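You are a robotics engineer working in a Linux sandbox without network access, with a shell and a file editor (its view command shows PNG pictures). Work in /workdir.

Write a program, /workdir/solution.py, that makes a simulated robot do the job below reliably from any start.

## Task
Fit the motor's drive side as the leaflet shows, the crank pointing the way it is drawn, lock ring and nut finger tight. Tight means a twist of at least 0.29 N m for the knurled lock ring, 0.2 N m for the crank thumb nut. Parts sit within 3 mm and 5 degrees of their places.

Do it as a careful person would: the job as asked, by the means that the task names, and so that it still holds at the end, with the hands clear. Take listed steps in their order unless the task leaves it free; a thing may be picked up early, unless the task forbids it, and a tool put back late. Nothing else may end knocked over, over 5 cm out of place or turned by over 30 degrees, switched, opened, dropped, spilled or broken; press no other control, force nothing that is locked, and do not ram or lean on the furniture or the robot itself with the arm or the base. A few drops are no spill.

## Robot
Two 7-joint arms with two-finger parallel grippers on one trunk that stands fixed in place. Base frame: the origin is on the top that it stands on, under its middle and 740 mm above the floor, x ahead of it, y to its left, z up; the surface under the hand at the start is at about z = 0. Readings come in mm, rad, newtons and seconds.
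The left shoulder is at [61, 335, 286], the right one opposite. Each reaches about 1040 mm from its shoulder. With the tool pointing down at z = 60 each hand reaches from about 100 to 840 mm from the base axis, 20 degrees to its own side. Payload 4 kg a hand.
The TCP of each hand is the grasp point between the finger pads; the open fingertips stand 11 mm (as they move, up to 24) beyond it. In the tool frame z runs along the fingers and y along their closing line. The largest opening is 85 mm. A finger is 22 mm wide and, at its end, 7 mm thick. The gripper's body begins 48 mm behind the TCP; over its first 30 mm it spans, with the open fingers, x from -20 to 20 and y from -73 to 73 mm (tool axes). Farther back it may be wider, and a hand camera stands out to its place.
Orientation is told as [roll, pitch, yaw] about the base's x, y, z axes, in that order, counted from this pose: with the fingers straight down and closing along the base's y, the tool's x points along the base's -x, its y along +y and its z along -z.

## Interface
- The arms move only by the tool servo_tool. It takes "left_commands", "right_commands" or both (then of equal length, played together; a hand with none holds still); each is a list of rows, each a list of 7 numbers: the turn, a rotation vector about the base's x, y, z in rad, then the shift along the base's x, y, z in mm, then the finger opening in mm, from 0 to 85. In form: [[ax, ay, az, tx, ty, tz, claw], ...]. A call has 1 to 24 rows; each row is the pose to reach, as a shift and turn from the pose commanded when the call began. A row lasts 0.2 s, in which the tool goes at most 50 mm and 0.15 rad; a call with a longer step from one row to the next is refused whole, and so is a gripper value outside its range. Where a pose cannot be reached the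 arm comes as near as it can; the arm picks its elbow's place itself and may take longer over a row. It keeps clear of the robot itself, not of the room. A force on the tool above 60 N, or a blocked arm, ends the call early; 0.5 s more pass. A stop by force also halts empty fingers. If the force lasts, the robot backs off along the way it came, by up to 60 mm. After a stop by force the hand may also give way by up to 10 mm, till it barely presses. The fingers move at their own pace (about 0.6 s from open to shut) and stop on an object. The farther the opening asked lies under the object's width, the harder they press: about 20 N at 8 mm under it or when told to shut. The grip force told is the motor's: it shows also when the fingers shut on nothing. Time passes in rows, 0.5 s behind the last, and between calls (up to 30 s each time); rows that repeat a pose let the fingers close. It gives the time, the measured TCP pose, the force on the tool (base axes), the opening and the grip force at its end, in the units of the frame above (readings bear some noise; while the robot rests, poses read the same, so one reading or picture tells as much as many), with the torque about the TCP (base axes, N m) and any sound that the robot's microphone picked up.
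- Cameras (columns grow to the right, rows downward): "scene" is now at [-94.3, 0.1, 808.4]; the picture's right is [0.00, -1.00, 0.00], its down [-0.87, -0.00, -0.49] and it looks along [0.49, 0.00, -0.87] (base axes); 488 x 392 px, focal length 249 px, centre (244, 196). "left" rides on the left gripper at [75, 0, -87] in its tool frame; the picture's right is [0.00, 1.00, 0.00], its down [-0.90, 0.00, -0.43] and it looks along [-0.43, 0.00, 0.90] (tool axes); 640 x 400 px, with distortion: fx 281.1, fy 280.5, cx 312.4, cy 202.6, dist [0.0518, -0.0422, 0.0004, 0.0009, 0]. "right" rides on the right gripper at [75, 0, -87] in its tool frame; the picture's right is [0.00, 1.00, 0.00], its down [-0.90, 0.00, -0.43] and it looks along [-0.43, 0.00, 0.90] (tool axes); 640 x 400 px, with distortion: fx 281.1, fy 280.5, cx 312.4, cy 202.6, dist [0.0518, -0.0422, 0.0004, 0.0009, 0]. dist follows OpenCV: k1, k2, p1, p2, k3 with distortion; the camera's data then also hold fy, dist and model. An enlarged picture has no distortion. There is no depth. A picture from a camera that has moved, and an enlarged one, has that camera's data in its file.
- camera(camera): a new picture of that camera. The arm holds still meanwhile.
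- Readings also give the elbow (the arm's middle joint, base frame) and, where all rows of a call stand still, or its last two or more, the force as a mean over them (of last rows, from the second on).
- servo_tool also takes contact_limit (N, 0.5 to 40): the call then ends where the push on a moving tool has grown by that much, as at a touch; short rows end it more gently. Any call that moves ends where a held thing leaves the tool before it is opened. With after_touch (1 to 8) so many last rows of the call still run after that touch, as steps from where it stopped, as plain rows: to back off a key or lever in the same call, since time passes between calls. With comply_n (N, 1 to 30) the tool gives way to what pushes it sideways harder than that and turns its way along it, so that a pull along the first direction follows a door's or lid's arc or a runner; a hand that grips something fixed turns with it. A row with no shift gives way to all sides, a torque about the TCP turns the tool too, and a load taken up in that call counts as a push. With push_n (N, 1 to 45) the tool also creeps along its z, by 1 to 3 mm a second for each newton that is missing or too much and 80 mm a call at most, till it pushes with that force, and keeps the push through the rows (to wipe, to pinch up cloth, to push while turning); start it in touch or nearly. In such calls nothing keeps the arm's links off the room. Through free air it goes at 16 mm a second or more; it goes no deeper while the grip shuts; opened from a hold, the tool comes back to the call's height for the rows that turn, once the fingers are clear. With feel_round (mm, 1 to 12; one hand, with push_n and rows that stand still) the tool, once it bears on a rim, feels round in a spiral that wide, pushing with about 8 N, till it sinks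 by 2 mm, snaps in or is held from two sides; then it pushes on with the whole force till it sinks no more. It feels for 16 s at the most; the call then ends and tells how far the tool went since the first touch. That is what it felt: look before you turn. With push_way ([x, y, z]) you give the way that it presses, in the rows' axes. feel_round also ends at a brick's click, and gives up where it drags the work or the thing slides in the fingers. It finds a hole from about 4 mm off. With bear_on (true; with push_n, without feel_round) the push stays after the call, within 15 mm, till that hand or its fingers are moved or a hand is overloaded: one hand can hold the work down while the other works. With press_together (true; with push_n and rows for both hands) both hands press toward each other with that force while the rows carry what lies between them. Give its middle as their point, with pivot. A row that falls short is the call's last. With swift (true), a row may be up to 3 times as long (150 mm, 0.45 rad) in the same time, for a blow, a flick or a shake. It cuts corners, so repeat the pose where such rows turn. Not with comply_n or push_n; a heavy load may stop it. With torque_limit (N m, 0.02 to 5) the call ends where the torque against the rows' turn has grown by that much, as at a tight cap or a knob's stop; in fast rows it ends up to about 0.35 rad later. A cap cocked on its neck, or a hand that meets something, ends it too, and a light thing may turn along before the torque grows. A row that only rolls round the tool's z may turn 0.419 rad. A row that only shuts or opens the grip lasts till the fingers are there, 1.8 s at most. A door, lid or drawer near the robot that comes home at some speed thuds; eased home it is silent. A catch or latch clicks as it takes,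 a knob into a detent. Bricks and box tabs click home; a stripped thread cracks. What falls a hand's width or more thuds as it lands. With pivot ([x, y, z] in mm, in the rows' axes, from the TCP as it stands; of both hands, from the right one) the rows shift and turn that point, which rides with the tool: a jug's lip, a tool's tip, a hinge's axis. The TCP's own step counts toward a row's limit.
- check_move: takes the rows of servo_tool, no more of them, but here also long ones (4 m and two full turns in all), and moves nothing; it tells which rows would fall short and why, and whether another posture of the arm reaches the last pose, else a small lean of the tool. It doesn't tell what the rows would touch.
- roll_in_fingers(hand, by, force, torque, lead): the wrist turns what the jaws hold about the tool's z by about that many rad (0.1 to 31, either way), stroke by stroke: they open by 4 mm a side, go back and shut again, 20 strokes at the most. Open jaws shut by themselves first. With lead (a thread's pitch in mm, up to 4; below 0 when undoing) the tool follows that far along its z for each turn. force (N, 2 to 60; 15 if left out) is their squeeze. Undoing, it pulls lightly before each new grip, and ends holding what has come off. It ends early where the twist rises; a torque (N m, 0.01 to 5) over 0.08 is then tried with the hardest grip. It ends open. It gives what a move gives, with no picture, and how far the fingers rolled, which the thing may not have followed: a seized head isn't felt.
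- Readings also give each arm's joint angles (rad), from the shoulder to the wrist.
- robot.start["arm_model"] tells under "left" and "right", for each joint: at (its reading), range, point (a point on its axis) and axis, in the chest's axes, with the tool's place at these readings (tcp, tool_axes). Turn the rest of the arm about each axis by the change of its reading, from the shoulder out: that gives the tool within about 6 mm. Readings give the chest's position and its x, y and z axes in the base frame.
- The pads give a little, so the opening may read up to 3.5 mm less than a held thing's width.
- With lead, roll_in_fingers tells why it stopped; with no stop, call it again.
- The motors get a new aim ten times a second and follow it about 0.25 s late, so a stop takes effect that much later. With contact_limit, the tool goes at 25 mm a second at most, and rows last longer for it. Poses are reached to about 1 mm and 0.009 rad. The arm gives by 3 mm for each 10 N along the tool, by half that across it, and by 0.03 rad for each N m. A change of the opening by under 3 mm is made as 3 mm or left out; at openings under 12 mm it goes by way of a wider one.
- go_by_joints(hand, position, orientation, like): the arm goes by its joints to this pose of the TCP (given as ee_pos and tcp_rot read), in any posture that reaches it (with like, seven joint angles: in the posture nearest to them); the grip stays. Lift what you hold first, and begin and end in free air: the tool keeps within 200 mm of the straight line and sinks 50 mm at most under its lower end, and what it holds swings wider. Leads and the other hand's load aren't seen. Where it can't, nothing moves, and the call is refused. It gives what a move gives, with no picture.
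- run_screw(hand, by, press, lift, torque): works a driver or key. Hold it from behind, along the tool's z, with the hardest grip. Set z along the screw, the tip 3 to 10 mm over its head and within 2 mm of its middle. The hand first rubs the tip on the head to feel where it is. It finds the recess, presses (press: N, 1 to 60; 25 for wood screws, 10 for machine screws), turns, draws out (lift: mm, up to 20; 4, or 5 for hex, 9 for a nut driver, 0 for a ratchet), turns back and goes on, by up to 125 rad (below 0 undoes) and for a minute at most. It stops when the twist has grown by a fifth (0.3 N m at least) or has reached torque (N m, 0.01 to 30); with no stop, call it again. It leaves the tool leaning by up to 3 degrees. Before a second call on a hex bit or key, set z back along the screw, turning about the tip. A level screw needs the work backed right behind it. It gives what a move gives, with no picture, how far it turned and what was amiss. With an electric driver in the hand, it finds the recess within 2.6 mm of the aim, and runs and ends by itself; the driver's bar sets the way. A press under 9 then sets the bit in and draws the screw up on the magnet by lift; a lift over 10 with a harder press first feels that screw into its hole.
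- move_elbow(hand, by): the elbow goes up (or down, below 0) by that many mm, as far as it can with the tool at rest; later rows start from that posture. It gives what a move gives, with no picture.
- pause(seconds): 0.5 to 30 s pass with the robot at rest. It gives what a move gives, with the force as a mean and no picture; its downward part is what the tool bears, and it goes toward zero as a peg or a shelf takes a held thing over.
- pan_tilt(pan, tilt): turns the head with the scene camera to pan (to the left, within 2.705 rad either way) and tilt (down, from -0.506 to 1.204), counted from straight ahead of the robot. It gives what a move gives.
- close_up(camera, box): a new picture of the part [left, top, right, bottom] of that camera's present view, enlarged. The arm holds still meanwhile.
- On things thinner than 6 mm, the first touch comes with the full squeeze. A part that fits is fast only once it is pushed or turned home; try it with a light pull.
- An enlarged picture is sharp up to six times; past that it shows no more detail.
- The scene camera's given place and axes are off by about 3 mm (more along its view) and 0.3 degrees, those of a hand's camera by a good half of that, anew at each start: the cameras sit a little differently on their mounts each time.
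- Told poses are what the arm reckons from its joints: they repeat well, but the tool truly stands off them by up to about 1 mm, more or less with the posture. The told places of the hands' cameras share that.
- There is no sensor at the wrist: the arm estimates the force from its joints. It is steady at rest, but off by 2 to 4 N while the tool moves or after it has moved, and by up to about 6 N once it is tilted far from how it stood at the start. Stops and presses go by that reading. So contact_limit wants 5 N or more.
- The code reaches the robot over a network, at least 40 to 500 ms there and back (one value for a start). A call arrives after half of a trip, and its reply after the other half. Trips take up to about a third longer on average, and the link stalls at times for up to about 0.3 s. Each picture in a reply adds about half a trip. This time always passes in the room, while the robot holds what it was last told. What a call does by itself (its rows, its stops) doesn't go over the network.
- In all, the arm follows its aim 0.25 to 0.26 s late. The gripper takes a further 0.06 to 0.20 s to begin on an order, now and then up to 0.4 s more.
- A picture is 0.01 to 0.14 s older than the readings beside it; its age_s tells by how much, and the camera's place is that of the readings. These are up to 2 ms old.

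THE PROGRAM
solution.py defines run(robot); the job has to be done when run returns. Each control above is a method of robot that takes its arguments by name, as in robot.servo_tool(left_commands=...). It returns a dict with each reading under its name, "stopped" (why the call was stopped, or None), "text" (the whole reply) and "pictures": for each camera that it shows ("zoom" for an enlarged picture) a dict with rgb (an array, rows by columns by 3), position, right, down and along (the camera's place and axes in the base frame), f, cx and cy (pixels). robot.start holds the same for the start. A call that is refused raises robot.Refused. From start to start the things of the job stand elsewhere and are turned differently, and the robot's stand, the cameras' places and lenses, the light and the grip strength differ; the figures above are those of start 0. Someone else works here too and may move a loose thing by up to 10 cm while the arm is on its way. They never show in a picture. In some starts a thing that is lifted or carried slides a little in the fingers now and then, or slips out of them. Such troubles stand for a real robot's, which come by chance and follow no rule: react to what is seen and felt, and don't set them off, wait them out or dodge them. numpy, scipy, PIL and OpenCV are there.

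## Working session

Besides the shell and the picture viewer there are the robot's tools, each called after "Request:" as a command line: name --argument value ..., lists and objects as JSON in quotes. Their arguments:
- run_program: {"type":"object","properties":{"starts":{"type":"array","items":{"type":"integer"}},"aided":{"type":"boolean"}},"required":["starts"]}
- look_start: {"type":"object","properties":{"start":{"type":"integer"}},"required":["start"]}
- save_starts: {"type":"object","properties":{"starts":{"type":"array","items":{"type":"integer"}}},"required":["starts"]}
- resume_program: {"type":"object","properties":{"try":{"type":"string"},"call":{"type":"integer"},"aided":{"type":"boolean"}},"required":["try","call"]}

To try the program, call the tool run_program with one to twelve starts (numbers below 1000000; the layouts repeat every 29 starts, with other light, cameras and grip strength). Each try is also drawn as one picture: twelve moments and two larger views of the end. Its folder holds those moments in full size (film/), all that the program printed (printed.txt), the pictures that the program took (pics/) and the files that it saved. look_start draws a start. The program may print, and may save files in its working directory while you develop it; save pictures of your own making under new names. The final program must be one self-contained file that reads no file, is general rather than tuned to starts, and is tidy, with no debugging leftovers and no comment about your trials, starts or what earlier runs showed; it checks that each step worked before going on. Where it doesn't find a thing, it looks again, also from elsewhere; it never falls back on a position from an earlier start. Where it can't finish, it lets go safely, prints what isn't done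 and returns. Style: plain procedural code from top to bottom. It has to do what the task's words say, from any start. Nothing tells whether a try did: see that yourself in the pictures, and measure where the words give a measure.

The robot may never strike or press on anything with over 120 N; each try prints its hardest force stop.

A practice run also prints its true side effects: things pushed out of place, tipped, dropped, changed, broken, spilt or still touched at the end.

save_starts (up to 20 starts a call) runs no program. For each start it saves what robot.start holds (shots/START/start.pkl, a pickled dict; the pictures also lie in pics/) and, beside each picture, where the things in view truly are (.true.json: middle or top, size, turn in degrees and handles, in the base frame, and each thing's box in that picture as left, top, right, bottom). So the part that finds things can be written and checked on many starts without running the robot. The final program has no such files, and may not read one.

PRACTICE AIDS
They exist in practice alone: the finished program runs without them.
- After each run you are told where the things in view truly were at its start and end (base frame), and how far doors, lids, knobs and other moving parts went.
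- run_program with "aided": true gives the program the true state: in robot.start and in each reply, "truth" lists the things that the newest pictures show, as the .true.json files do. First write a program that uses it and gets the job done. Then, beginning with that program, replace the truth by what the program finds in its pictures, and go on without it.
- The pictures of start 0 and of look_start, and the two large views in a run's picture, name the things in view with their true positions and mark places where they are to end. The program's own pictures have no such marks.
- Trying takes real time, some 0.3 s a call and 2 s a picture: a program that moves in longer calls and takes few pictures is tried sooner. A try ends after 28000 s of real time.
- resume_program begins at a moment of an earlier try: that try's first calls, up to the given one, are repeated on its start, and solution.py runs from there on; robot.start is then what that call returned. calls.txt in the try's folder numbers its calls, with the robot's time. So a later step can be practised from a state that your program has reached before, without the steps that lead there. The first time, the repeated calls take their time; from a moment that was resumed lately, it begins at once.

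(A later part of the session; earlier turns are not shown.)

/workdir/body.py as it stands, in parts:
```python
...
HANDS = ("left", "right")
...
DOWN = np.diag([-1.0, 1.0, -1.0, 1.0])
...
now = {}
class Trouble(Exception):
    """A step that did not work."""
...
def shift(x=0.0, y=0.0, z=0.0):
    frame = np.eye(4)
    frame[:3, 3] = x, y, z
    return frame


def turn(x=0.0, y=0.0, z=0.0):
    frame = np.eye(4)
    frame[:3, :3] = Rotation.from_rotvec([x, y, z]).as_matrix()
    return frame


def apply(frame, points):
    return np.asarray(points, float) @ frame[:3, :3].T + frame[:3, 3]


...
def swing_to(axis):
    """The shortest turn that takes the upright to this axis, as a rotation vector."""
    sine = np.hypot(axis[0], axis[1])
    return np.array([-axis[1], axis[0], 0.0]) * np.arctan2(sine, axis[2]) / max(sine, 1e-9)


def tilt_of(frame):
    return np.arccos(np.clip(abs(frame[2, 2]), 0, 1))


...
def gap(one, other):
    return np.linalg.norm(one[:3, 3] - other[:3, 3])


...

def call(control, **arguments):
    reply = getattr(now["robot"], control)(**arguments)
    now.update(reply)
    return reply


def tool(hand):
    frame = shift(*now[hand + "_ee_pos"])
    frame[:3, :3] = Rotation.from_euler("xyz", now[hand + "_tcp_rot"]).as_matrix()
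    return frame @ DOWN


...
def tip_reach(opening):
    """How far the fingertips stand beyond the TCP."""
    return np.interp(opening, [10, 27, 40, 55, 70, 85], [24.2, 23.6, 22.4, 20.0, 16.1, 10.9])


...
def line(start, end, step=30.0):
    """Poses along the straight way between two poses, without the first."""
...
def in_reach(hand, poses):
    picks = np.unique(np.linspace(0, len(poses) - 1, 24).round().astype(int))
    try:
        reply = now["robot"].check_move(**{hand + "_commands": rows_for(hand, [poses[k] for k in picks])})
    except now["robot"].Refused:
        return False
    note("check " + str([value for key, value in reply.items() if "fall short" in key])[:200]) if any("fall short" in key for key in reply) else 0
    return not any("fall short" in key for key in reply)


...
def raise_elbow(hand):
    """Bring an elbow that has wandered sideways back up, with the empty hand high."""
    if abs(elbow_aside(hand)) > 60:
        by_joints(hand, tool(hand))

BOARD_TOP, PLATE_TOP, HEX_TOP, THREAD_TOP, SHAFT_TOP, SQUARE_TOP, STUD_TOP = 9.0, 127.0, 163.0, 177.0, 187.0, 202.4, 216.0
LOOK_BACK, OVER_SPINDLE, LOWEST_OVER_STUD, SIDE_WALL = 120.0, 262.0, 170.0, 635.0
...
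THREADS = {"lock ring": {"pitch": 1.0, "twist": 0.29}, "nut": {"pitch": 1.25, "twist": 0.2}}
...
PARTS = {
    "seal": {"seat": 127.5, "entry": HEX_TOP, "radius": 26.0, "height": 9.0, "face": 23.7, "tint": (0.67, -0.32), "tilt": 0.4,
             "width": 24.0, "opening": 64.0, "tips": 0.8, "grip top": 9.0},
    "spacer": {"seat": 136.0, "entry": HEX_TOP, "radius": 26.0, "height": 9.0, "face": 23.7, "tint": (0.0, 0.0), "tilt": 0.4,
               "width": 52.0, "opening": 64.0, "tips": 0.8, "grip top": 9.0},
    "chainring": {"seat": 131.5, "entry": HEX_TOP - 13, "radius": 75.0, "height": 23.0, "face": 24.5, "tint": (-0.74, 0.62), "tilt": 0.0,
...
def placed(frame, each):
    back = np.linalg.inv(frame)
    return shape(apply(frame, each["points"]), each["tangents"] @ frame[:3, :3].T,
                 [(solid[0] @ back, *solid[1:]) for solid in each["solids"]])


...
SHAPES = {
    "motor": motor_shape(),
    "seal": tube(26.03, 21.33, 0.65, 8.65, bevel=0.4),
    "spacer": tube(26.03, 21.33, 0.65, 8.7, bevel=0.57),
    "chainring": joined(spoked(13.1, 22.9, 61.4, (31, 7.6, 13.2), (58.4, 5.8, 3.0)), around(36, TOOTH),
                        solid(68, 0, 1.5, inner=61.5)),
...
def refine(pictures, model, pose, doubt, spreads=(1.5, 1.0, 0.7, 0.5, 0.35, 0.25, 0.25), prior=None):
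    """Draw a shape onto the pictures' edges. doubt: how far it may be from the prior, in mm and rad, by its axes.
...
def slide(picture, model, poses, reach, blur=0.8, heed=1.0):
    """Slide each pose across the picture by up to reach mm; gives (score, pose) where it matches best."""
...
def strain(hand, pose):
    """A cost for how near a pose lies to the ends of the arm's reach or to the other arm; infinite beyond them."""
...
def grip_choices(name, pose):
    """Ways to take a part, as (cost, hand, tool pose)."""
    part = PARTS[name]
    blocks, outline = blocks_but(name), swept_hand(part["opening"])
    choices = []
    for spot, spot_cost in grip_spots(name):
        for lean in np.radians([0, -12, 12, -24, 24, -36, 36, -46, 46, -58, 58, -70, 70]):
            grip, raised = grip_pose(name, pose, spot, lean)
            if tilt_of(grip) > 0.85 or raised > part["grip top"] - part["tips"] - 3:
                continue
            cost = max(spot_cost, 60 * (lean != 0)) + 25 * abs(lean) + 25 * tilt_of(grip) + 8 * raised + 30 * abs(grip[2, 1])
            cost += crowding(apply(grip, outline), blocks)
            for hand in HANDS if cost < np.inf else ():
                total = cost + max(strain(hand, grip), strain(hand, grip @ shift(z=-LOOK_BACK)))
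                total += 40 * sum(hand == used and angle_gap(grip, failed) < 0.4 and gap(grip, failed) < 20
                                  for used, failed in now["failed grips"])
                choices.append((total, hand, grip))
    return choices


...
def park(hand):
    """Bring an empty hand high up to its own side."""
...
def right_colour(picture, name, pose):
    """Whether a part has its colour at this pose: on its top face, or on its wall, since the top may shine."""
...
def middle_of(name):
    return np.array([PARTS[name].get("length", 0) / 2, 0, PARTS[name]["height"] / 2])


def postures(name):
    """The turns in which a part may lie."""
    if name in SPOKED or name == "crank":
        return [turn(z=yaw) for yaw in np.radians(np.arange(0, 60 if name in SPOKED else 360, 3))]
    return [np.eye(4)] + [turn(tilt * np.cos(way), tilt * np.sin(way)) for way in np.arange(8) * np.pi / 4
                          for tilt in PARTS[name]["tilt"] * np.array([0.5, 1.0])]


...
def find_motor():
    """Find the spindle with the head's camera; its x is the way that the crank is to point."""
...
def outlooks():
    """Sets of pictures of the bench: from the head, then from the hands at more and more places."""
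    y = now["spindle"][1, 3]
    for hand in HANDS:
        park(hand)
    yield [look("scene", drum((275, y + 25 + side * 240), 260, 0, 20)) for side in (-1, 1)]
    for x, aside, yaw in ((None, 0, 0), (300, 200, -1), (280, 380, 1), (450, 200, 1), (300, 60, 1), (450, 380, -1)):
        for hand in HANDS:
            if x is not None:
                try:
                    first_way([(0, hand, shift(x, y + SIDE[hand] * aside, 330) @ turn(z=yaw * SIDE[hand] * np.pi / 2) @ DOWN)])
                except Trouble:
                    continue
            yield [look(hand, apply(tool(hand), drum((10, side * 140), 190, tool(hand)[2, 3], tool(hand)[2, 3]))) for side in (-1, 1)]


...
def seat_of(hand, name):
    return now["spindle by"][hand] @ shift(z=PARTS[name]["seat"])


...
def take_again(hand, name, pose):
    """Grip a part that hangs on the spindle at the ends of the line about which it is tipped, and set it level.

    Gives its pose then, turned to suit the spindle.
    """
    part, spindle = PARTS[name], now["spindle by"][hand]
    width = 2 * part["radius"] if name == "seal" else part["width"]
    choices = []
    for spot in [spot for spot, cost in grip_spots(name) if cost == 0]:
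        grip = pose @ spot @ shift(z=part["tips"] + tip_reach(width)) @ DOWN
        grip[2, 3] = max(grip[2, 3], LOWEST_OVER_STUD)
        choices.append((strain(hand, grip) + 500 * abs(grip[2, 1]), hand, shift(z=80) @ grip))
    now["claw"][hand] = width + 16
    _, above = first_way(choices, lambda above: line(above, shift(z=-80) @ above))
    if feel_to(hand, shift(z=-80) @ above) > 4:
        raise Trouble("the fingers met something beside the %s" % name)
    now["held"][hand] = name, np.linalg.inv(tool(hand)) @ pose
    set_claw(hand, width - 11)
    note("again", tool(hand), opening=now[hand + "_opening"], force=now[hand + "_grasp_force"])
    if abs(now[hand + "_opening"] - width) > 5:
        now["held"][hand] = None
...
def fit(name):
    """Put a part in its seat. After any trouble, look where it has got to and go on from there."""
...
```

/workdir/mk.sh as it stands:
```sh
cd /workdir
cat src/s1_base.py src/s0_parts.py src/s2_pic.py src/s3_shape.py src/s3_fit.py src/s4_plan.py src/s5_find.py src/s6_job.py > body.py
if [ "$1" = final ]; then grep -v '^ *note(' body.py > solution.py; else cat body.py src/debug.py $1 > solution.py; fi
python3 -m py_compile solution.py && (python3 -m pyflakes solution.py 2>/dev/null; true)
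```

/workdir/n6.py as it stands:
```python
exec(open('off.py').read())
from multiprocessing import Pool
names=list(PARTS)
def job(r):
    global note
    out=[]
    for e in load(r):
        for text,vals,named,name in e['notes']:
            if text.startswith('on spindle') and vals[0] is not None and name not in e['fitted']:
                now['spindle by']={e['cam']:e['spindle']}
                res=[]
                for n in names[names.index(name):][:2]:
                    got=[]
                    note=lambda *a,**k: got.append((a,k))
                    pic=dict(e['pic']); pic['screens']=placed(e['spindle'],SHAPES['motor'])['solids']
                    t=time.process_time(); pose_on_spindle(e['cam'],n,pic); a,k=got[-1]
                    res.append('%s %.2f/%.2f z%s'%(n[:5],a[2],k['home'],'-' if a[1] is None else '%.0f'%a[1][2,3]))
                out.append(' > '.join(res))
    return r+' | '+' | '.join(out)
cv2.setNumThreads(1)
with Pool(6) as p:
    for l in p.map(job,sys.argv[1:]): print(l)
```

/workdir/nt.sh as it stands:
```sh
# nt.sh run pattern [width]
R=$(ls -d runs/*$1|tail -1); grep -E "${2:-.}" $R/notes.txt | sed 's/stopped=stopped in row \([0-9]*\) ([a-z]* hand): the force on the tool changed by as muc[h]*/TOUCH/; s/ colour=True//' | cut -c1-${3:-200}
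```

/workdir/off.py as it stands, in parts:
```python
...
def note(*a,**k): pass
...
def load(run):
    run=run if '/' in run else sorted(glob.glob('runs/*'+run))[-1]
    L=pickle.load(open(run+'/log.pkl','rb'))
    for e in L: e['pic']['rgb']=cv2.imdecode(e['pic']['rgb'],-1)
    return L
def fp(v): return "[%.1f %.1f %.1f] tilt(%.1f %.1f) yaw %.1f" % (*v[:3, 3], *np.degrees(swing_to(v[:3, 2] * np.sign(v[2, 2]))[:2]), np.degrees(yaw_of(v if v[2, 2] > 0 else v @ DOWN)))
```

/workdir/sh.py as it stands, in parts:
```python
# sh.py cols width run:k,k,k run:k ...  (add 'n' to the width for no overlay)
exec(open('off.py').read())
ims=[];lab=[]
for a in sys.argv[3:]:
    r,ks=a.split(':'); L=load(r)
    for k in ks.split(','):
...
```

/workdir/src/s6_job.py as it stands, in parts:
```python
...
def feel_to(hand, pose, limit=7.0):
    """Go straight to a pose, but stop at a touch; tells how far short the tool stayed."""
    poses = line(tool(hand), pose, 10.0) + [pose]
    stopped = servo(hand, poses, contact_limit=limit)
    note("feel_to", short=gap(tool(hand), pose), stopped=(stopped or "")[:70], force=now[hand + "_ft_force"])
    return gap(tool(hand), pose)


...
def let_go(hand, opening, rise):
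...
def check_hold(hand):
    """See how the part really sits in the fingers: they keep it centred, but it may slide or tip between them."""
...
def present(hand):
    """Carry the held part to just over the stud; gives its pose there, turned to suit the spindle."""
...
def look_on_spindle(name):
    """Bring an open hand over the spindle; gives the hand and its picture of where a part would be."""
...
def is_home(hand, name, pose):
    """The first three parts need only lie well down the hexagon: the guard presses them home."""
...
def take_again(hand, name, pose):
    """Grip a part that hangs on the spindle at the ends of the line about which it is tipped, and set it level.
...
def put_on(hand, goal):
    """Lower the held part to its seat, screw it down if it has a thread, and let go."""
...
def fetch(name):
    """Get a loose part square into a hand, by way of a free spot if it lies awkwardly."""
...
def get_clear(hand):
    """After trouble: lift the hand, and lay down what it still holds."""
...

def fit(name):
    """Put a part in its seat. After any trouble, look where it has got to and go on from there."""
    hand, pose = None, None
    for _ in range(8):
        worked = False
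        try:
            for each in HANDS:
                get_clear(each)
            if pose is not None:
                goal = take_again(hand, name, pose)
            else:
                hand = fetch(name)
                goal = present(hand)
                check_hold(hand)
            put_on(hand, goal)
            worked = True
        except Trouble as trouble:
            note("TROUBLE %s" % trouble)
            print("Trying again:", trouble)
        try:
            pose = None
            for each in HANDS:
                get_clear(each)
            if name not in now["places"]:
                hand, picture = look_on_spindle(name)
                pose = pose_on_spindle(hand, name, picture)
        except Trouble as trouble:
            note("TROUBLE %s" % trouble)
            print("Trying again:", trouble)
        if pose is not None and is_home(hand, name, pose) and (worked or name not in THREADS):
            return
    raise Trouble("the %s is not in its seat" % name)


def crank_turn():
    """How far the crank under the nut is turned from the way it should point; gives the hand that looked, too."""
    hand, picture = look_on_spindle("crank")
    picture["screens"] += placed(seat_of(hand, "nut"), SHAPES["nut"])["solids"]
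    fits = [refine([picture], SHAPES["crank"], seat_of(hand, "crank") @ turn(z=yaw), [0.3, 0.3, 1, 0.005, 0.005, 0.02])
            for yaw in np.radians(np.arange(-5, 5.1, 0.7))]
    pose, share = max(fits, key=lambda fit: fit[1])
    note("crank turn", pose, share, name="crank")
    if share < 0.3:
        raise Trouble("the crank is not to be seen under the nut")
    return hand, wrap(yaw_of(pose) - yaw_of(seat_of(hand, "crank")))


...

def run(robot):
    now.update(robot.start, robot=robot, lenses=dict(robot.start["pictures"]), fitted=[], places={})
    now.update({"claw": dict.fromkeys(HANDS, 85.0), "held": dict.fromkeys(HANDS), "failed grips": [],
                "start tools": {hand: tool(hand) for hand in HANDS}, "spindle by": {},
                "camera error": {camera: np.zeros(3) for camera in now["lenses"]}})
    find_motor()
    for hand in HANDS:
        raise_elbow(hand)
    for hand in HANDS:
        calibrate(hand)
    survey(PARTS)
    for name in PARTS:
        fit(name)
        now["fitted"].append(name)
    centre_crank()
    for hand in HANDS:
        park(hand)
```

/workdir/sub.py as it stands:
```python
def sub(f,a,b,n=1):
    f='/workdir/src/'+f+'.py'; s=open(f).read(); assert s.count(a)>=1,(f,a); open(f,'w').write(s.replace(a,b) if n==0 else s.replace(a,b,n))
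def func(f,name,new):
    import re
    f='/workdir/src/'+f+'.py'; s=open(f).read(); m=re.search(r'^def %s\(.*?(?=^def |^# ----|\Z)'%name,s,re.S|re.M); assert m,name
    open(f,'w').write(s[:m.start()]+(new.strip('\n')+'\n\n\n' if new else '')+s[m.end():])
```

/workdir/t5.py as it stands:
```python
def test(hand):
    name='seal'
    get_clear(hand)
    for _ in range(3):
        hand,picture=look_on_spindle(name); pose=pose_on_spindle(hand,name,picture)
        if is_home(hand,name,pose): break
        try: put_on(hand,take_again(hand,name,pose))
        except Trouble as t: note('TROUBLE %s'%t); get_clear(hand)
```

```bash
cd /workdir; for r in $(ls runs | tail -2); do echo $r; sh nt.sh $r . 230 | sed 's/kept=.*| true/| true/' | head -30; done
```

```text
039_start9
107 #-1 feel_to short=3.36 stopped= force=[-1.1, -1.8, -1.8] 
110 #0 on spindle seal [311.7 67.6 132.6] tilt(-4.7 -15.5) yaw -89.5 0.41 home=0.25  | true [311.0, 66.0, 169.0] t37 y-117.0 err [ -0.5   2.  -32.1]
Traceback (most recent call last):
  File "solution.py", line 1392, in run
    try: _run(robot)
         ~~~~^^^^^^^
  File "solution.py", line 1409, in _run
    test(min(HANDS,key=lambda h:np.linalg.norm(tool(h)[:2,3]-now['spindle'][:2,3])))
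    ~~~~^^^^^^^^^^^^^^^^^^^^^^^^^^^^^^^^^^^^^^^^^^^^^^^^^^^^^^^^^^^^^^^^^^^^^^^^^^^^
  File "solution.py", line 1415, in test
    if is_home(hand,name,pose): break
       ~~~~~~~^^^^^^^^^^^^^^^^
  File "solution.py", line 1189, in is_home
    return pose[2, 3] - seat[2, 3] < 12
           ~~~~^^^^^^
TypeError: 'NoneType' object is not subscriptable
040_start16
100 #-1 feel_to short=0.64 stopped= force=[0.2, 0.5, -3.8] 
102 #0 on spindle seal [404.2 -135.3 155.3] tilt(24.0 -0.1) yaw -90.0 0.71 home=0.21  | true [405.0, -136.0, 158.0] t23 y42.0 err [-0.8 -1.1  1.4]
102 #0 check ['row 18, 19, 20 (row 18: joint 6 at its end (1 is at the shoulder); short by 2.0 mm and 0.122 rad; another posture of the arm reaches the last pose)'] 
102 #0 check ['row 18, 19, 20 (row 18: joint 6 at its end (1 is at the shoulder); short by 2.0 mm and 0.122 rad; another posture of the arm reaches the last pose)'] 
102 #0 check ['row 18, 19, 20 (row 18: joint 6 at its end (1 is at the shoulder); short by 2.0 mm and 0.122 rad; another posture of the arm reaches the last pose)'] 
102 #0 check ['row 18, 19, 20 (row 18: joint 6 at its end (1 is at the shoulder); short by 2.0 mm and 0.122 rad; another posture of the arm reaches the last pose)'] 
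102 #0 check ['row 17, 18, 19, 20, 21 (row 17: joint 6 at its end (1 is at the shoulder); short by 3.0 mm and 0.122 rad; another posture of the arm reaches the last pose)'] 
102 #0 check ['row 11, 12, 13, 14, 15, 16, 17, 18, 19, 20, 21 (row 11: joint 6 at its end (1 is at the shoulder); short by 2.0 mm and 0.07 rad; another posture of the arm reaches the last pose)'] 
102 #0 check ['row 6, 7, 8, 9, 10, 11, 12, 13, 14, 15, 16, 17, 18, 19, 20, 21, 22 (row 6: joint 6 at its end (1 is at the shoulder); short by 2.0 mm and 0.192 rad; another posture of the arm reaches the last pose) 
102 #0 check ['row 7, 8 (row 7: joint 6 at its end (1 is at the shoulder); short by 3.0 mm and 0.07 rad; another posture of the arm reaches the last pose)'] 
102 #0 check ['row 7, 8 (row 7: joint 6 at its end (1 is at the shoulder); short by 3.0 mm and 0.07 rad; another posture of the arm reaches the last pose)'] 
102 #0 check ['row 7, 8 (row 7: joint 6 at its end (1 is at the shoulder); short by 3.0 mm and 0.07 rad; another posture of the arm reaches the last pose)'] 
102 #0 check ['row 7, 8 (row 7: joint 6 at its end (1 is at the shoulder); short by 3.0 mm and 0.07 rad; another posture of the arm reaches the last pose)'] 
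102 #0 check ['row 7, 8, 9 (row 7: joint 6 at its end (1 is at the shoulder); short by 3.0 mm and 0.087 rad; another posture of the arm reaches the last pose)'] 
102 #0 check ['row 7, 8, 9, 10, 11, 12, 13 (row 7: joint 6 at its end (1 is at the shoulder); short by 2.0 mm and 0.157 rad; another posture of the arm reaches the last pose)'] 
102 #0 check ['row 6, 7, 8, 9, 10, 11, 12, 13, 14, 15, 16, 17 (row 6: joint 6 at its end (1 is at the shoulder); short by 3.0 mm and 0.122 rad; another posture of the arm reaches the last pose)'] 
102 #0 check ['row 16, 17, 18 (row 16: joint 6 at its end (1 is at the shoulder); short by 2.0 mm and 0.07 rad; another posture of the arm reaches the last pose)'] 
102 #0 check ['row 16, 17, 18 (row 16: joint 6 at its end (1 is at the shoulder); short by 2.0 mm and 0.07 rad; another posture of the arm reaches the last pose)'] 
102 #0 check ['row 16, 17, 18 (row 16: joint 6 at its end (1 is at the shoulder); short by 2.0 mm and 0.07 rad; another posture of the arm reaches the last pose)'] 
102 #0 check ['row 16, 17, 18 (row 16: joint 6 at its end (1 is at the shoulder); short by 2.0 mm and 0.07 rad; another posture of the arm reaches the last pose)'] 
102 #0 check ['row 16, 17, 18, 19 (row 16: joint 6 at its end (1 is at the shoulder); short by 3.0 mm and 0.14 rad; another posture of the arm reaches the last pose)'] 
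102 #0 check ['row 11, 12, 13, 14, 15, 16, 17, 18, 19, 20, 21 (row 11: joint 6 at its end (1 is at the shoulder); short by 1.0 mm and 0.07 rad; another posture of the arm reaches the last pose)'] 
102 #0 check ['row 6, 7, 8, 9, 10, 11, 12, 13, 14, 15, 16, 17, 18, 19, 20, 21, 22 (row 6: joint 6 at its end (1 is at the shoulder); short by 2.0 mm and 0.07 rad; another posture of the arm reaches the last pose)' 
102 #0 check ['row 19, 20, 21 (row 19: joint 6 at its end (1 is at the shoulder); short by 2.0 mm and 0.122 rad; another posture of the arm reaches the last pose)'] 
102 #0 check ['row 19, 20, 21 (row 19: joint 6 at its end (1 is at the shoulder); short by 2.0 mm and 0.122 rad; another posture of the arm reaches the last pose)'] 
102 #0 check ['row 19, 20, 21 (row 19: joint 6 at its end (1 is at the shoulder); short by 2.0 mm and 0.122 rad; another posture of the arm reaches the last pose)'] 
102 #0 check ['row 19, 20, 21 (row 19: joint 6 at its end (1 is at the shoulder); short by 2.0 mm and 0.122 rad; another posture of the arm reaches the last pose)'] 
102 #0 check ['row 17, 18, 19, 20, 21 (row 17: joint 6 at its end (1 is at the shoulder); short by 2.0 mm and 0.07 rad; another posture of the arm reaches the last pose)'] 
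102 #0 check ['row 11, 12, 13, 14, 15, 16, 17, 18, 19, 20, 21, 22 (row 11: joint 6 at its end (1 is at the shoulder); short by 2.0 mm and 0.07 rad; another posture of the arm reaches the last pose)'] 
102 #0 check ['row 6, 7, 8, 9, 10, 11, 12, 13, 14, 15, 16, 17, 18, 19, 20, 21, 22 (row 6: joint 6 at its end (1 is at the shoulder); short by 2.0 mm and 0.07 rad; another posture of the arm reaches the last pose)' 
```

```bash
cd /workdir && sh nt.sh 040_start16 . 230 | grep -v " check " | sed 's/kept=.*| true/| true/'; sed -i "s/^R=\(.*\); grep -E \"\${2:-.}\" \$R\/notes.txt |/R=\1; grep -E \"\${2:-.}\" \$R\/notes.txt | grep -v ' check ' | sed 's\/kept=.*| true\/| true\/' |/" nt.sh; cat nt.sh; python3 sh.py 3 420 039_start9:0 040_start16:0,1
```

```text
100 #-1 feel_to short=0.64 stopped= force=[0.2, 0.5, -3.8] 
102 #0 on spindle seal [404.2 -135.3 155.3] tilt(24.0 -0.1) yaw -90.0 0.71 home=0.21  | true [405.0, -136.0, 158.0] t23 y42.0 err [-0.8 -1.1  1.4]
118 #0 feel_to short=0.61 stopped= force=[2.0, 1.5, 0.4] 
120 #0 again [404.5 -144.0 174.9] tilt(24.3 -0.2) yaw -135.0 opening=52.00 force=37.80 
120 #1 hold seal [403.6 -136.1 154.5] tilt(24.2 -0.1) yaw -90.0 0.59 | true [404.0, -137.0, 158.0] t23 y44.0 err [-0.4 -0.9  0.6]
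122 #2 hold seal [403.0 -135.3 165.4] tilt(-0.4 0.2) yaw -90.0 0.65 | true [404.0, -135.0, 170.0] t1 y46.0 err [-1.  -0.3 -0.1]
125 #2 feel_to short=1.02 stopped= force=[0.8, 1.5, 0.5] 
125 #3 hold seal [404.3 -135.4 147.0] tilt(0.3 0.2) yaw -90.0 0.60 | true [405.0, -135.0, 151.0] t1 y46.0 err [-0.6 -0.4  0.5]
125 #3 lowered [404.3 -135.4 147.0] tilt(0.3 0.2) yaw -90.0 end=147.06 
130 #4 on spindle seal [404.5 -135.2 129.3] tilt(-0.4 0.4) yaw -90.0 0.84 home=0.67  | true [405.0, -135.0, 132.0] t0 y46.0 err [-0.5 -0.2  1.8]
# nt.sh run pattern [width]
R=$(ls -d runs/*$1|tail -1); grep -E "${2:-.}" $R/notes.txt | grep -v ' check ' | sed 's/kept=.*| true/| true/' | sed 's/stopped=stopped in row \([0-9]*\) ([a-z]* hand): the force on the tool changed by as muc[h]*/TOUCH/; s/ colour=True//' | cut -c1-${3:-200}
```

View /workdir/pics/a.png

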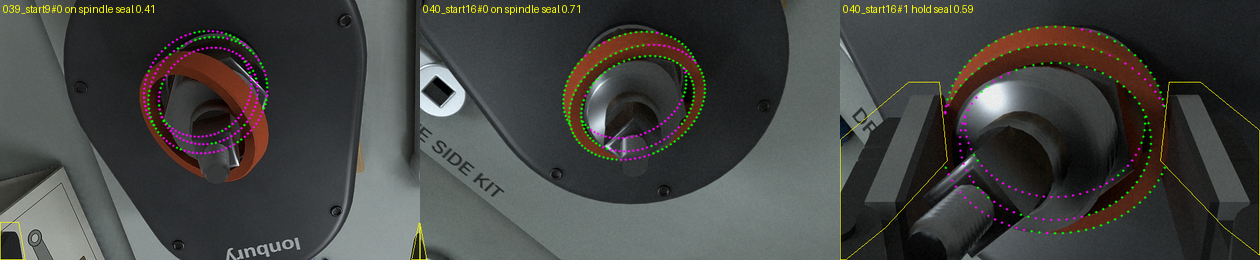

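```bash
cd /workdir && python3 - <<'E'
from sub import *
func('s6_job','pose_on_spindle','''
def hanging_poses(name):
    """How a part may hang on the spindle, in the spindle's frame."""
    part = PARTS[name]
    turns = postures(name)
    if name == "crank":
        turns = [turn(z=yaw) @ turn(y=droop) for yaw in np.radians(np.arange(-9, 10, 3)) for droop in (0, 0.07, 0.15, 0.25, 0.35, 0.5, 0.62)]
    elif part["tilt"]:
        turns = [np.eye(4)] + [turn(z=way) @ shift(0.6 * part["radius"] * tilt ** 2) @ turn(y=tilt) @ turn(z=-way)
                               for tilt in (0.15, 0.3, 0.45, 0.6, 0.75) for way in np.linspace(0, 2 * np.pi, int(40 * tilt), False)]
    return [shift(z=z + part["height"] / 2) @ each @ shift(z=-part["height"] / 2)
            for z in np.arange(part["seat"], STUD_TOP + 3, 6) for each in turns if z > part["entry"] - 16 or tilt_of(each) < 0.2]


def pose_on_spindle(hand, name, picture):
    """The pose of a part on the spindle, or None if it is not there."""
    spin = 0.001 if PARTS[name]["tilt"] else 0.03
    pose, share = refine([picture], SHAPES[name], seat_of(hand, name), [0.5, 0.5, 2, 0.01, 0.06 if name == "crank" else 0.01, spin])
    poses = [now["spindle by"][hand] @ each for each in hanging_poses(name)]
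    fits = [(pose, 1.25 * share)] + [refine([picture], SHAPES[name], each, [2, 2, 3, 0.08, 0.08, spin])
                                     for _, each in slide(picture, SHAPES[name], poses, 4)[:16]]
    fits = [fit for fit in fits if fit[0][2, 3] > PARTS[name]["seat"] - 5 and right_colour(picture, name, fit[0])]
    note("on spindle " + name, *max(fits, key=lambda fit: fit[1], default=(None, 0.0)), name=name, home=share)
    pose, share = max(fits, key=lambda fit: fit[1], default=(None, 0.0))
    return pose if share > 0.45 else None
''')
sub('s6_job','''        grip = pose @ spot @ shift(z=part["tips"] + tip_reach(width)) @ DOWN
        grip[2, 3] = max(grip[2, 3], LOWEST_OVER_STUD)
        choices.append((strain(hand, grip) + 500 * abs(grip[2, 1]), hand, shift(z=80) @ grip))
''','''        for upright in (0, 0.5, 1) if part["tilt"] else (0,):
            grip = (middle @ turn(*-upright * swing_to(pose[:3, 2])) @ np.linalg.inv(middle)
                    @ pose @ spot @ shift(z=part["tips"] + tip_reach(width)) @ DOWN)
            grip[2, 3] = max(grip[2, 3], LOWEST_OVER_STUD)
            choices.append((strain(hand, grip) + 500 * abs(pose[2, :3] @ spot[:3, 1]) + 10 * upright, hand, shift(z=80) @ grip))
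''')
sub('s6_job','''    choices = []
    for spot in [spot for''','''    middle, choices = shift(*apply(pose, middle_of(name))), []
    for spot in [spot for''')
E
sh mk.sh; python3 - <<'E'
exec(open('/workdir/off.py').read())
for r in ('039_start9','040_start16'):
    e=load(r)[0]; now['spindle by']={e['cam']:e['spindle']}
    got=[]; note=lambda *a,**k: got.append((a,k))
    pic=dict(e['pic']); pic['screens']=placed(e['spindle'],SHAPES['motor'])['solids']
    t=time.process_time(); p=pose_on_spindle(e['cam'],'seal',pic); print(fp(p),got[-1][0][2],apply(p,[0,0,4.5]),time.process_time()-t)
E
python3 n6.py 029_start0 029_start39 | cut -c1-360; python3 rs.py t5.py 029_start9 029_start16 029_start34
```

```text
[308.9 64.8 166.6] tilt(-6.4 37.2) yaw -90.7 0.7445503857073897 [311.63171064  65.27946672 170.19120847] 2.6139049500000002
[404.3 -135.2 155.6] tilt(24.3 -0.1) yaw -90.1 0.6824319344798533 [ 404.25325166 -137.03325553  159.71416892] 2.7101784520000005
029_start0 | seal 0.87/0.70 z129 > space 0.00/0.47 z- | space 0.80/0.64 z137 > chain 0.00/0.19 z- | chain 0.77/0.61 z132 > guard 0.00/0.26 z- | guard 0.64/0.52 z143 > lock  0.00/0.21 z- | lock  0.75/0.60 z166 > bush 0.00/0.24 z- | bush 0.88/0.70 z176 > crank 0.27/0.20 z187 | crank 0.61/0.44 z188 > nut 0.00/0.47 z- | nut 0.67/0.53 z206
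029_start39 | seal 0.87/0.70 z129 > space 0.00/0.65 z- | space 0.86/0.68 z137 > chain 0.00/0.18 z- | chain 0.80/0.64 z132 > guard 0.00/0.29 z- | guard 0.66/0.53 z143 > lock  0.00/0.22 z- | lock  0.74/0.59 z166 > bush 0.00/0.23 z- | bush 0.83/0.67 z178 > crank 0.27/0.21 z196 | crank 0.58/0.31 z187 > nut 0.00/0.22 z- | nut 0.65/0.52 z206
```

Request:
resume_program --try "runs/030_start9" --call 68 --aided true

```text
start 9: the program ran to its end; ended at 131 s after 25 calls; force stops 0; side effects: none; picture: runs/041_start9/film.png
truly, at the start (base frame, mm): dust seal middle [177.0, 342.0, 14.0], turned 2.0 degrees; chainring spacer middle [118.0, -22.0, 9.0], turned 113.0 degrees; dished chainring middle [315.0, 325.0, 21.0], turned -78.0 degrees; chain guard middle [343.0, -177.0, 20.0], turned 79.0 degrees; spindle bush middle [185.0, -172.0, 14.0], turned -74.0 degrees; short crank middle [175.0, 127.0, 18.0], turned -94.0 degrees; knurled lock ring middle [188.0, -109.0, 15.0], turned 76.0 degrees; crank thumb nut middle [94.0, -114.0, 7.0], turned -158.0 degrees; cradled motor middle [305.0, 94.0, 113.0], turned -90.0 degrees; motor leaflet middle [528.0, 354.0, 133.0], turned -89.0 degrees; drive kit board middle [275.0, 90.0, 5.0], turned -90.0 degrees
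truly, at the end (base frame, mm): dust seal middle [305.0, 65.0, 132.0], turned -126.0 degrees; chainring spacer middle [118.0, -22.0, 9.0], turned 113.0 degrees; dished chainring middle [315.0, 325.0, 21.0], turned -78.0 degrees; chain guard middle [315.0, -164.0, 20.0], turned 79.0 degrees; spindle bush middle [185.0, -172.0, 14.0], turned -74.0 degrees; short crank middle [175.0, 127.0, 18.0], turned -95.0 degrees; knurled lock ring middle [188.0, -109.0, 15.0], turned 76.0 degrees; crank thumb nut middle [94.0, -114.0, 7.0], turned -158.0 degrees; cradled motor middle [305.0, 94.0, 113.0], turned -90.0 degrees; drive kit board middle [275.0, 90.0, 5.0], turned -90.0 degrees; motor leaflet middle [528.0, 354.0, 133.0], turned -89.0 degrees
END fitted 0 t 131 real 57 cpu 7
```

Request:
resume_program --try "runs/031_start16" --call 65 --aided true

```text
start 16: the program ran to its end; ended at 127 s after 31 calls; force stops 0; side effects: none; picture: runs/042_start16/film.png
truly, at the start (base frame, mm): dust seal middle [149.0, 266.0, 5.0], turned -56.0 degrees; chainring spacer middle [148.0, -169.0, 5.0], turned -172.0 degrees; dished chainring middle [415.0, 125.0, 21.0], turned -78.0 degrees; chain guard middle [476.0, -425.0, 19.0], turned -28.0 degrees; spindle bush middle [266.0, -446.0, 14.0], turned 39.0 degrees; short crank middle [292.0, -10.0, 18.0], turned 89.0 degrees; knurled lock ring middle [249.0, -319.0, 15.0], turned -152.0 degrees; crank thumb nut middle [224.0, -53.0, 7.0], turned 21.0 degrees; motor leaflet middle [624.0, 170.0, 133.0], turned -90.0 degrees; cradled motor middle [405.0, -105.0, 113.0], turned -90.0 degrees; drive kit board middle [375.0, -110.0, 5.0], turned -90.0 degrees
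truly, at the end (base frame, mm): dust seal middle [405.0, -135.0, 132.0], turned 44.0 degrees; chainring spacer middle [148.0, -169.0, 5.0], turned -172.0 degrees; dished chainring middle [415.0, 125.0, 21.0], turned -78.0 degrees; chain guard middle [476.0, -425.0, 19.0], turned -28.0 degrees; spindle bush middle [266.0, -446.0, 14.0], turned 39.0 degrees; short crank middle [292.0, -10.0, 18.0], turned 89.0 degrees; knurled lock ring middle [249.0, -319.0, 15.0], turned -152.0 degrees; crank thumb nut middle [224.0, -53.0, 7.0], turned 21.0 degrees; cradled motor middle [405.0, -105.0, 113.0], turned -90.0 degrees; drive kit board middle [375.0, -110.0, 5.0], turned -90.0 degrees; motor leaflet middle [624.0, 170.0, 133.0], turned -90.0 degrees
END fitted 0 t 127 real 56 cpu 7
```

```bash
cd /workdir; for r in $(ls runs | tail -2); do echo $r; sh nt.sh $r . 230 | head -30; done
```

```text
041_start9
107 #-1 feel_to short=3.54 stopped= force=[-1.2, -1.8, -1.7] 
109 #0 on spindle seal [308.9 64.9 166.6] tilt(-6.4 37.2) yaw -90.9 0.75 home=0.24  | true [311.0, 66.0, 169.0] t37 y-117.0 err [ 0.6 -0.7  1.1]
120 #0 feel_to short=0.62 stopped= force=[-1.1, -3.5, -0.8] 
122 #0 again [321.8 67.7 183.0] tilt(-6.3 36.9) yaw -166.0 opening=52.00 force=29.60 
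122 #1 hold seal [308.1 64.9 165.3] tilt(-6.8 36.4) yaw -91.0 0.67 | true [310.0, 65.0, 169.0] t37 y-118.0 err [ 0.7  0.4 -0.2]
124 #2 hold seal [305.0 63.3 166.1] tilt(-0.5 -0.5) yaw -91.2 0.73 | true [305.0, 63.0, 170.0] t0 y-124.0 err [-0.   0.4  0.6]
127 #2 feel_to short=0.82 stopped= force=[-2.5, -1.6, -1.4] 
127 #3 hold seal [305.0 64.2 147.8] tilt(0.4 -0.0) yaw -91.2 0.72 | true [305.0, 64.0, 152.0] t1 y-124.0 err [-0.   0.1  0.3]
127 #3 lowered [305.0 64.2 147.8] tilt(0.4 -0.0) yaw -91.2 end=147.48 
131 #4 on spindle seal [305.8 64.6 128.7] tilt(-0.6 0.4) yaw -89.9 0.87 home=0.70  | true [305.0, 65.0, 132.0] t0 y-126.0 err [ 0.9 -0.4  1.2]
042_start16
100 #-1 feel_to short=0.64 stopped= force=[0.2, 0.5, -3.8] 
102 #0 on spindle seal [404.2 -135.3 155.3] tilt(24.0 -0.1) yaw -90.0 0.72 home=0.21  | true [405.0, -136.0, 158.0] t23 y42.0 err [-0.8 -1.1  1.4]
115 #0 feel_to short=0.79 stopped= force=[-1.4, 1.3, 1.7] 
116 #0 again [404.5 -140.0 175.6] tilt(12.1 -0.3) yaw 89.9 opening=52.00 force=38.80 
116 #1 hold seal [404.0 -134.9 154.1] tilt(23.2 0.2) yaw -89.8 0.58 | true [405.0, -136.0, 158.0] t23 y42.0 err [-1.  -0.6  0.2]
119 #2 hold seal [403.6 -136.2 166.7] tilt(-0.3 0.2) yaw -90.0 0.66 | true [404.0, -136.0, 171.0] t0 y44.0 err [-0.4 -0.2  0.2]
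122 #2 feel_to short=0.44 stopped= force=[1.4, 1.8, -0.8] 
122 #3 hold seal [404.0 -135.9 148.5] tilt(-0.4 0.3) yaw -89.4 0.59 | true [405.0, -136.0, 153.0] t0 y44.0 err [-1.   0.2 -0. ]
122 #3 lowered [404.0 -135.9 148.5] tilt(-0.4 0.3) yaw -89.4 end=148.08 
127 #4 on spindle seal [404.5 -135.3 129.1] tilt(0.5 -0.2) yaw -90.0 0.79 home=0.63  | true [405.0, -135.0, 132.0] t0 y44.0 err [-0.5 -0.3  1.6]
```

```bash
cd /workdir && python3 - <<'E'
from sub import *
func('s1_base','call','''
def call(control, **arguments):
    try:
        reply = getattr(now["robot"], control)(**arguments)
    except now["robot"].Refused as refusal:
        raise Trouble("%s was refused: %s" % (control, refusal)) from None
    now.update(reply)
    return reply
''')
sub('s1_base','''    except now["robot"].Refused:
        call("move_elbow", hand=hand, by=100)''','''    except Trouble:
        call("move_elbow", hand=hand, by=100)''')
sub('s6_job','''    poses = line(tool(hand), pose, 10.0) + [pose]''','''    poses = line(tool(hand), pose, max(10.0, gap(tool(hand), pose) / 22)) + [pose]''')
s=open('src/s6_job.py').read()
a=s.index('def fit(name):'); b=s.index('def crank_turn')
s=s[:a]+'''def fit(name):
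    """Put a part in its seat. After any trouble, look where it has got to and go on from there."""
    tight = name not in THREADS
    for _ in range(9):
        try:
            for hand in HANDS:
                get_clear(hand)
            pose = None
            if name not in now["places"]:
                hand, picture = look_on_spindle(name)
                pose = pose_on_spindle(hand, name, picture)
            if pose is None:
                hand = fetch(name)
                goal = present(hand)
                check_hold(hand)
            elif tight and is_home(hand, name, pose):
                return
            else:
                goal = take_again(hand, name, pose)
            put_on(hand, goal)
            tight = True
        except Trouble as trouble:
            note("TROUBLE %s" % trouble)
            print("Trying again, as", trouble)
    raise Trouble("the %s is not in its seat" % name)


'''+s[b:]
s=s[:s.index('def run(robot):')]+'''def insist(step, *arguments):
    """Do a step, and after trouble get the hands clear and do it again."""
    for _ in range(2):
        try:
            return step(*arguments)
        except Trouble as trouble:
            note("TROUBLE %s" % trouble)
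            print("Trying again, as", trouble)
            for hand in HANDS:
                get_clear(hand)
    return step(*arguments)


def withdraw(hand):
    """Take a hand out of the way. What it cannot carry to a free spot, it sets down where it is."""
    try:
        get_clear(hand)
    except Trouble:
        if now["held"][hand]:
            feel_to(hand, shift(z=-tool(hand)[2, 3]) @ tool(hand))
            let_go(hand, min(now[hand + "_opening"] + 14, 85), 100)
    park(hand)


def run(robot):
    now.update(robot.start, robot=robot, lenses=dict(robot.start["pictures"]), fitted=[], places={})
    now.update({"claw": dict.fromkeys(HANDS, 85.0), "held": dict.fromkeys(HANDS), "failed grips": [],
                "start tools": {hand: tool(hand) for hand in HANDS}, "spindle by": {},
                "camera error": {camera: np.zeros(3) for camera in now["lenses"]}})
    try:
        find_motor()
        for hand in HANDS:
            raise_elbow(hand)
        for hand in HANDS:
            insist(calibrate, hand)
        insist(survey, PARTS)
        for name in PARTS:
            fit(name)
            now["fitted"].append(name)
        insist(centre_crank)
        print("The drive side is fitted and tight.")
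    except Trouble as trouble:
        note("GAVE UP %s" % trouble)
        left = [name for name in PARTS if name not in now["fitted"]]
        print("Stopped, as %s. Not done: %s." % (trouble, ", ".join(left) or "the last check of crank and nut"))
    for hand in HANDS if "spindle" in now else ():
        try:
            withdraw(hand)
        except Trouble as trouble:
            print("The %s hand is not out of the way, as %s." % (hand, trouble))
'''
open('src/s6_job.py','w').write(s)
E
sh mk.sh
```

```text
(no output)
```

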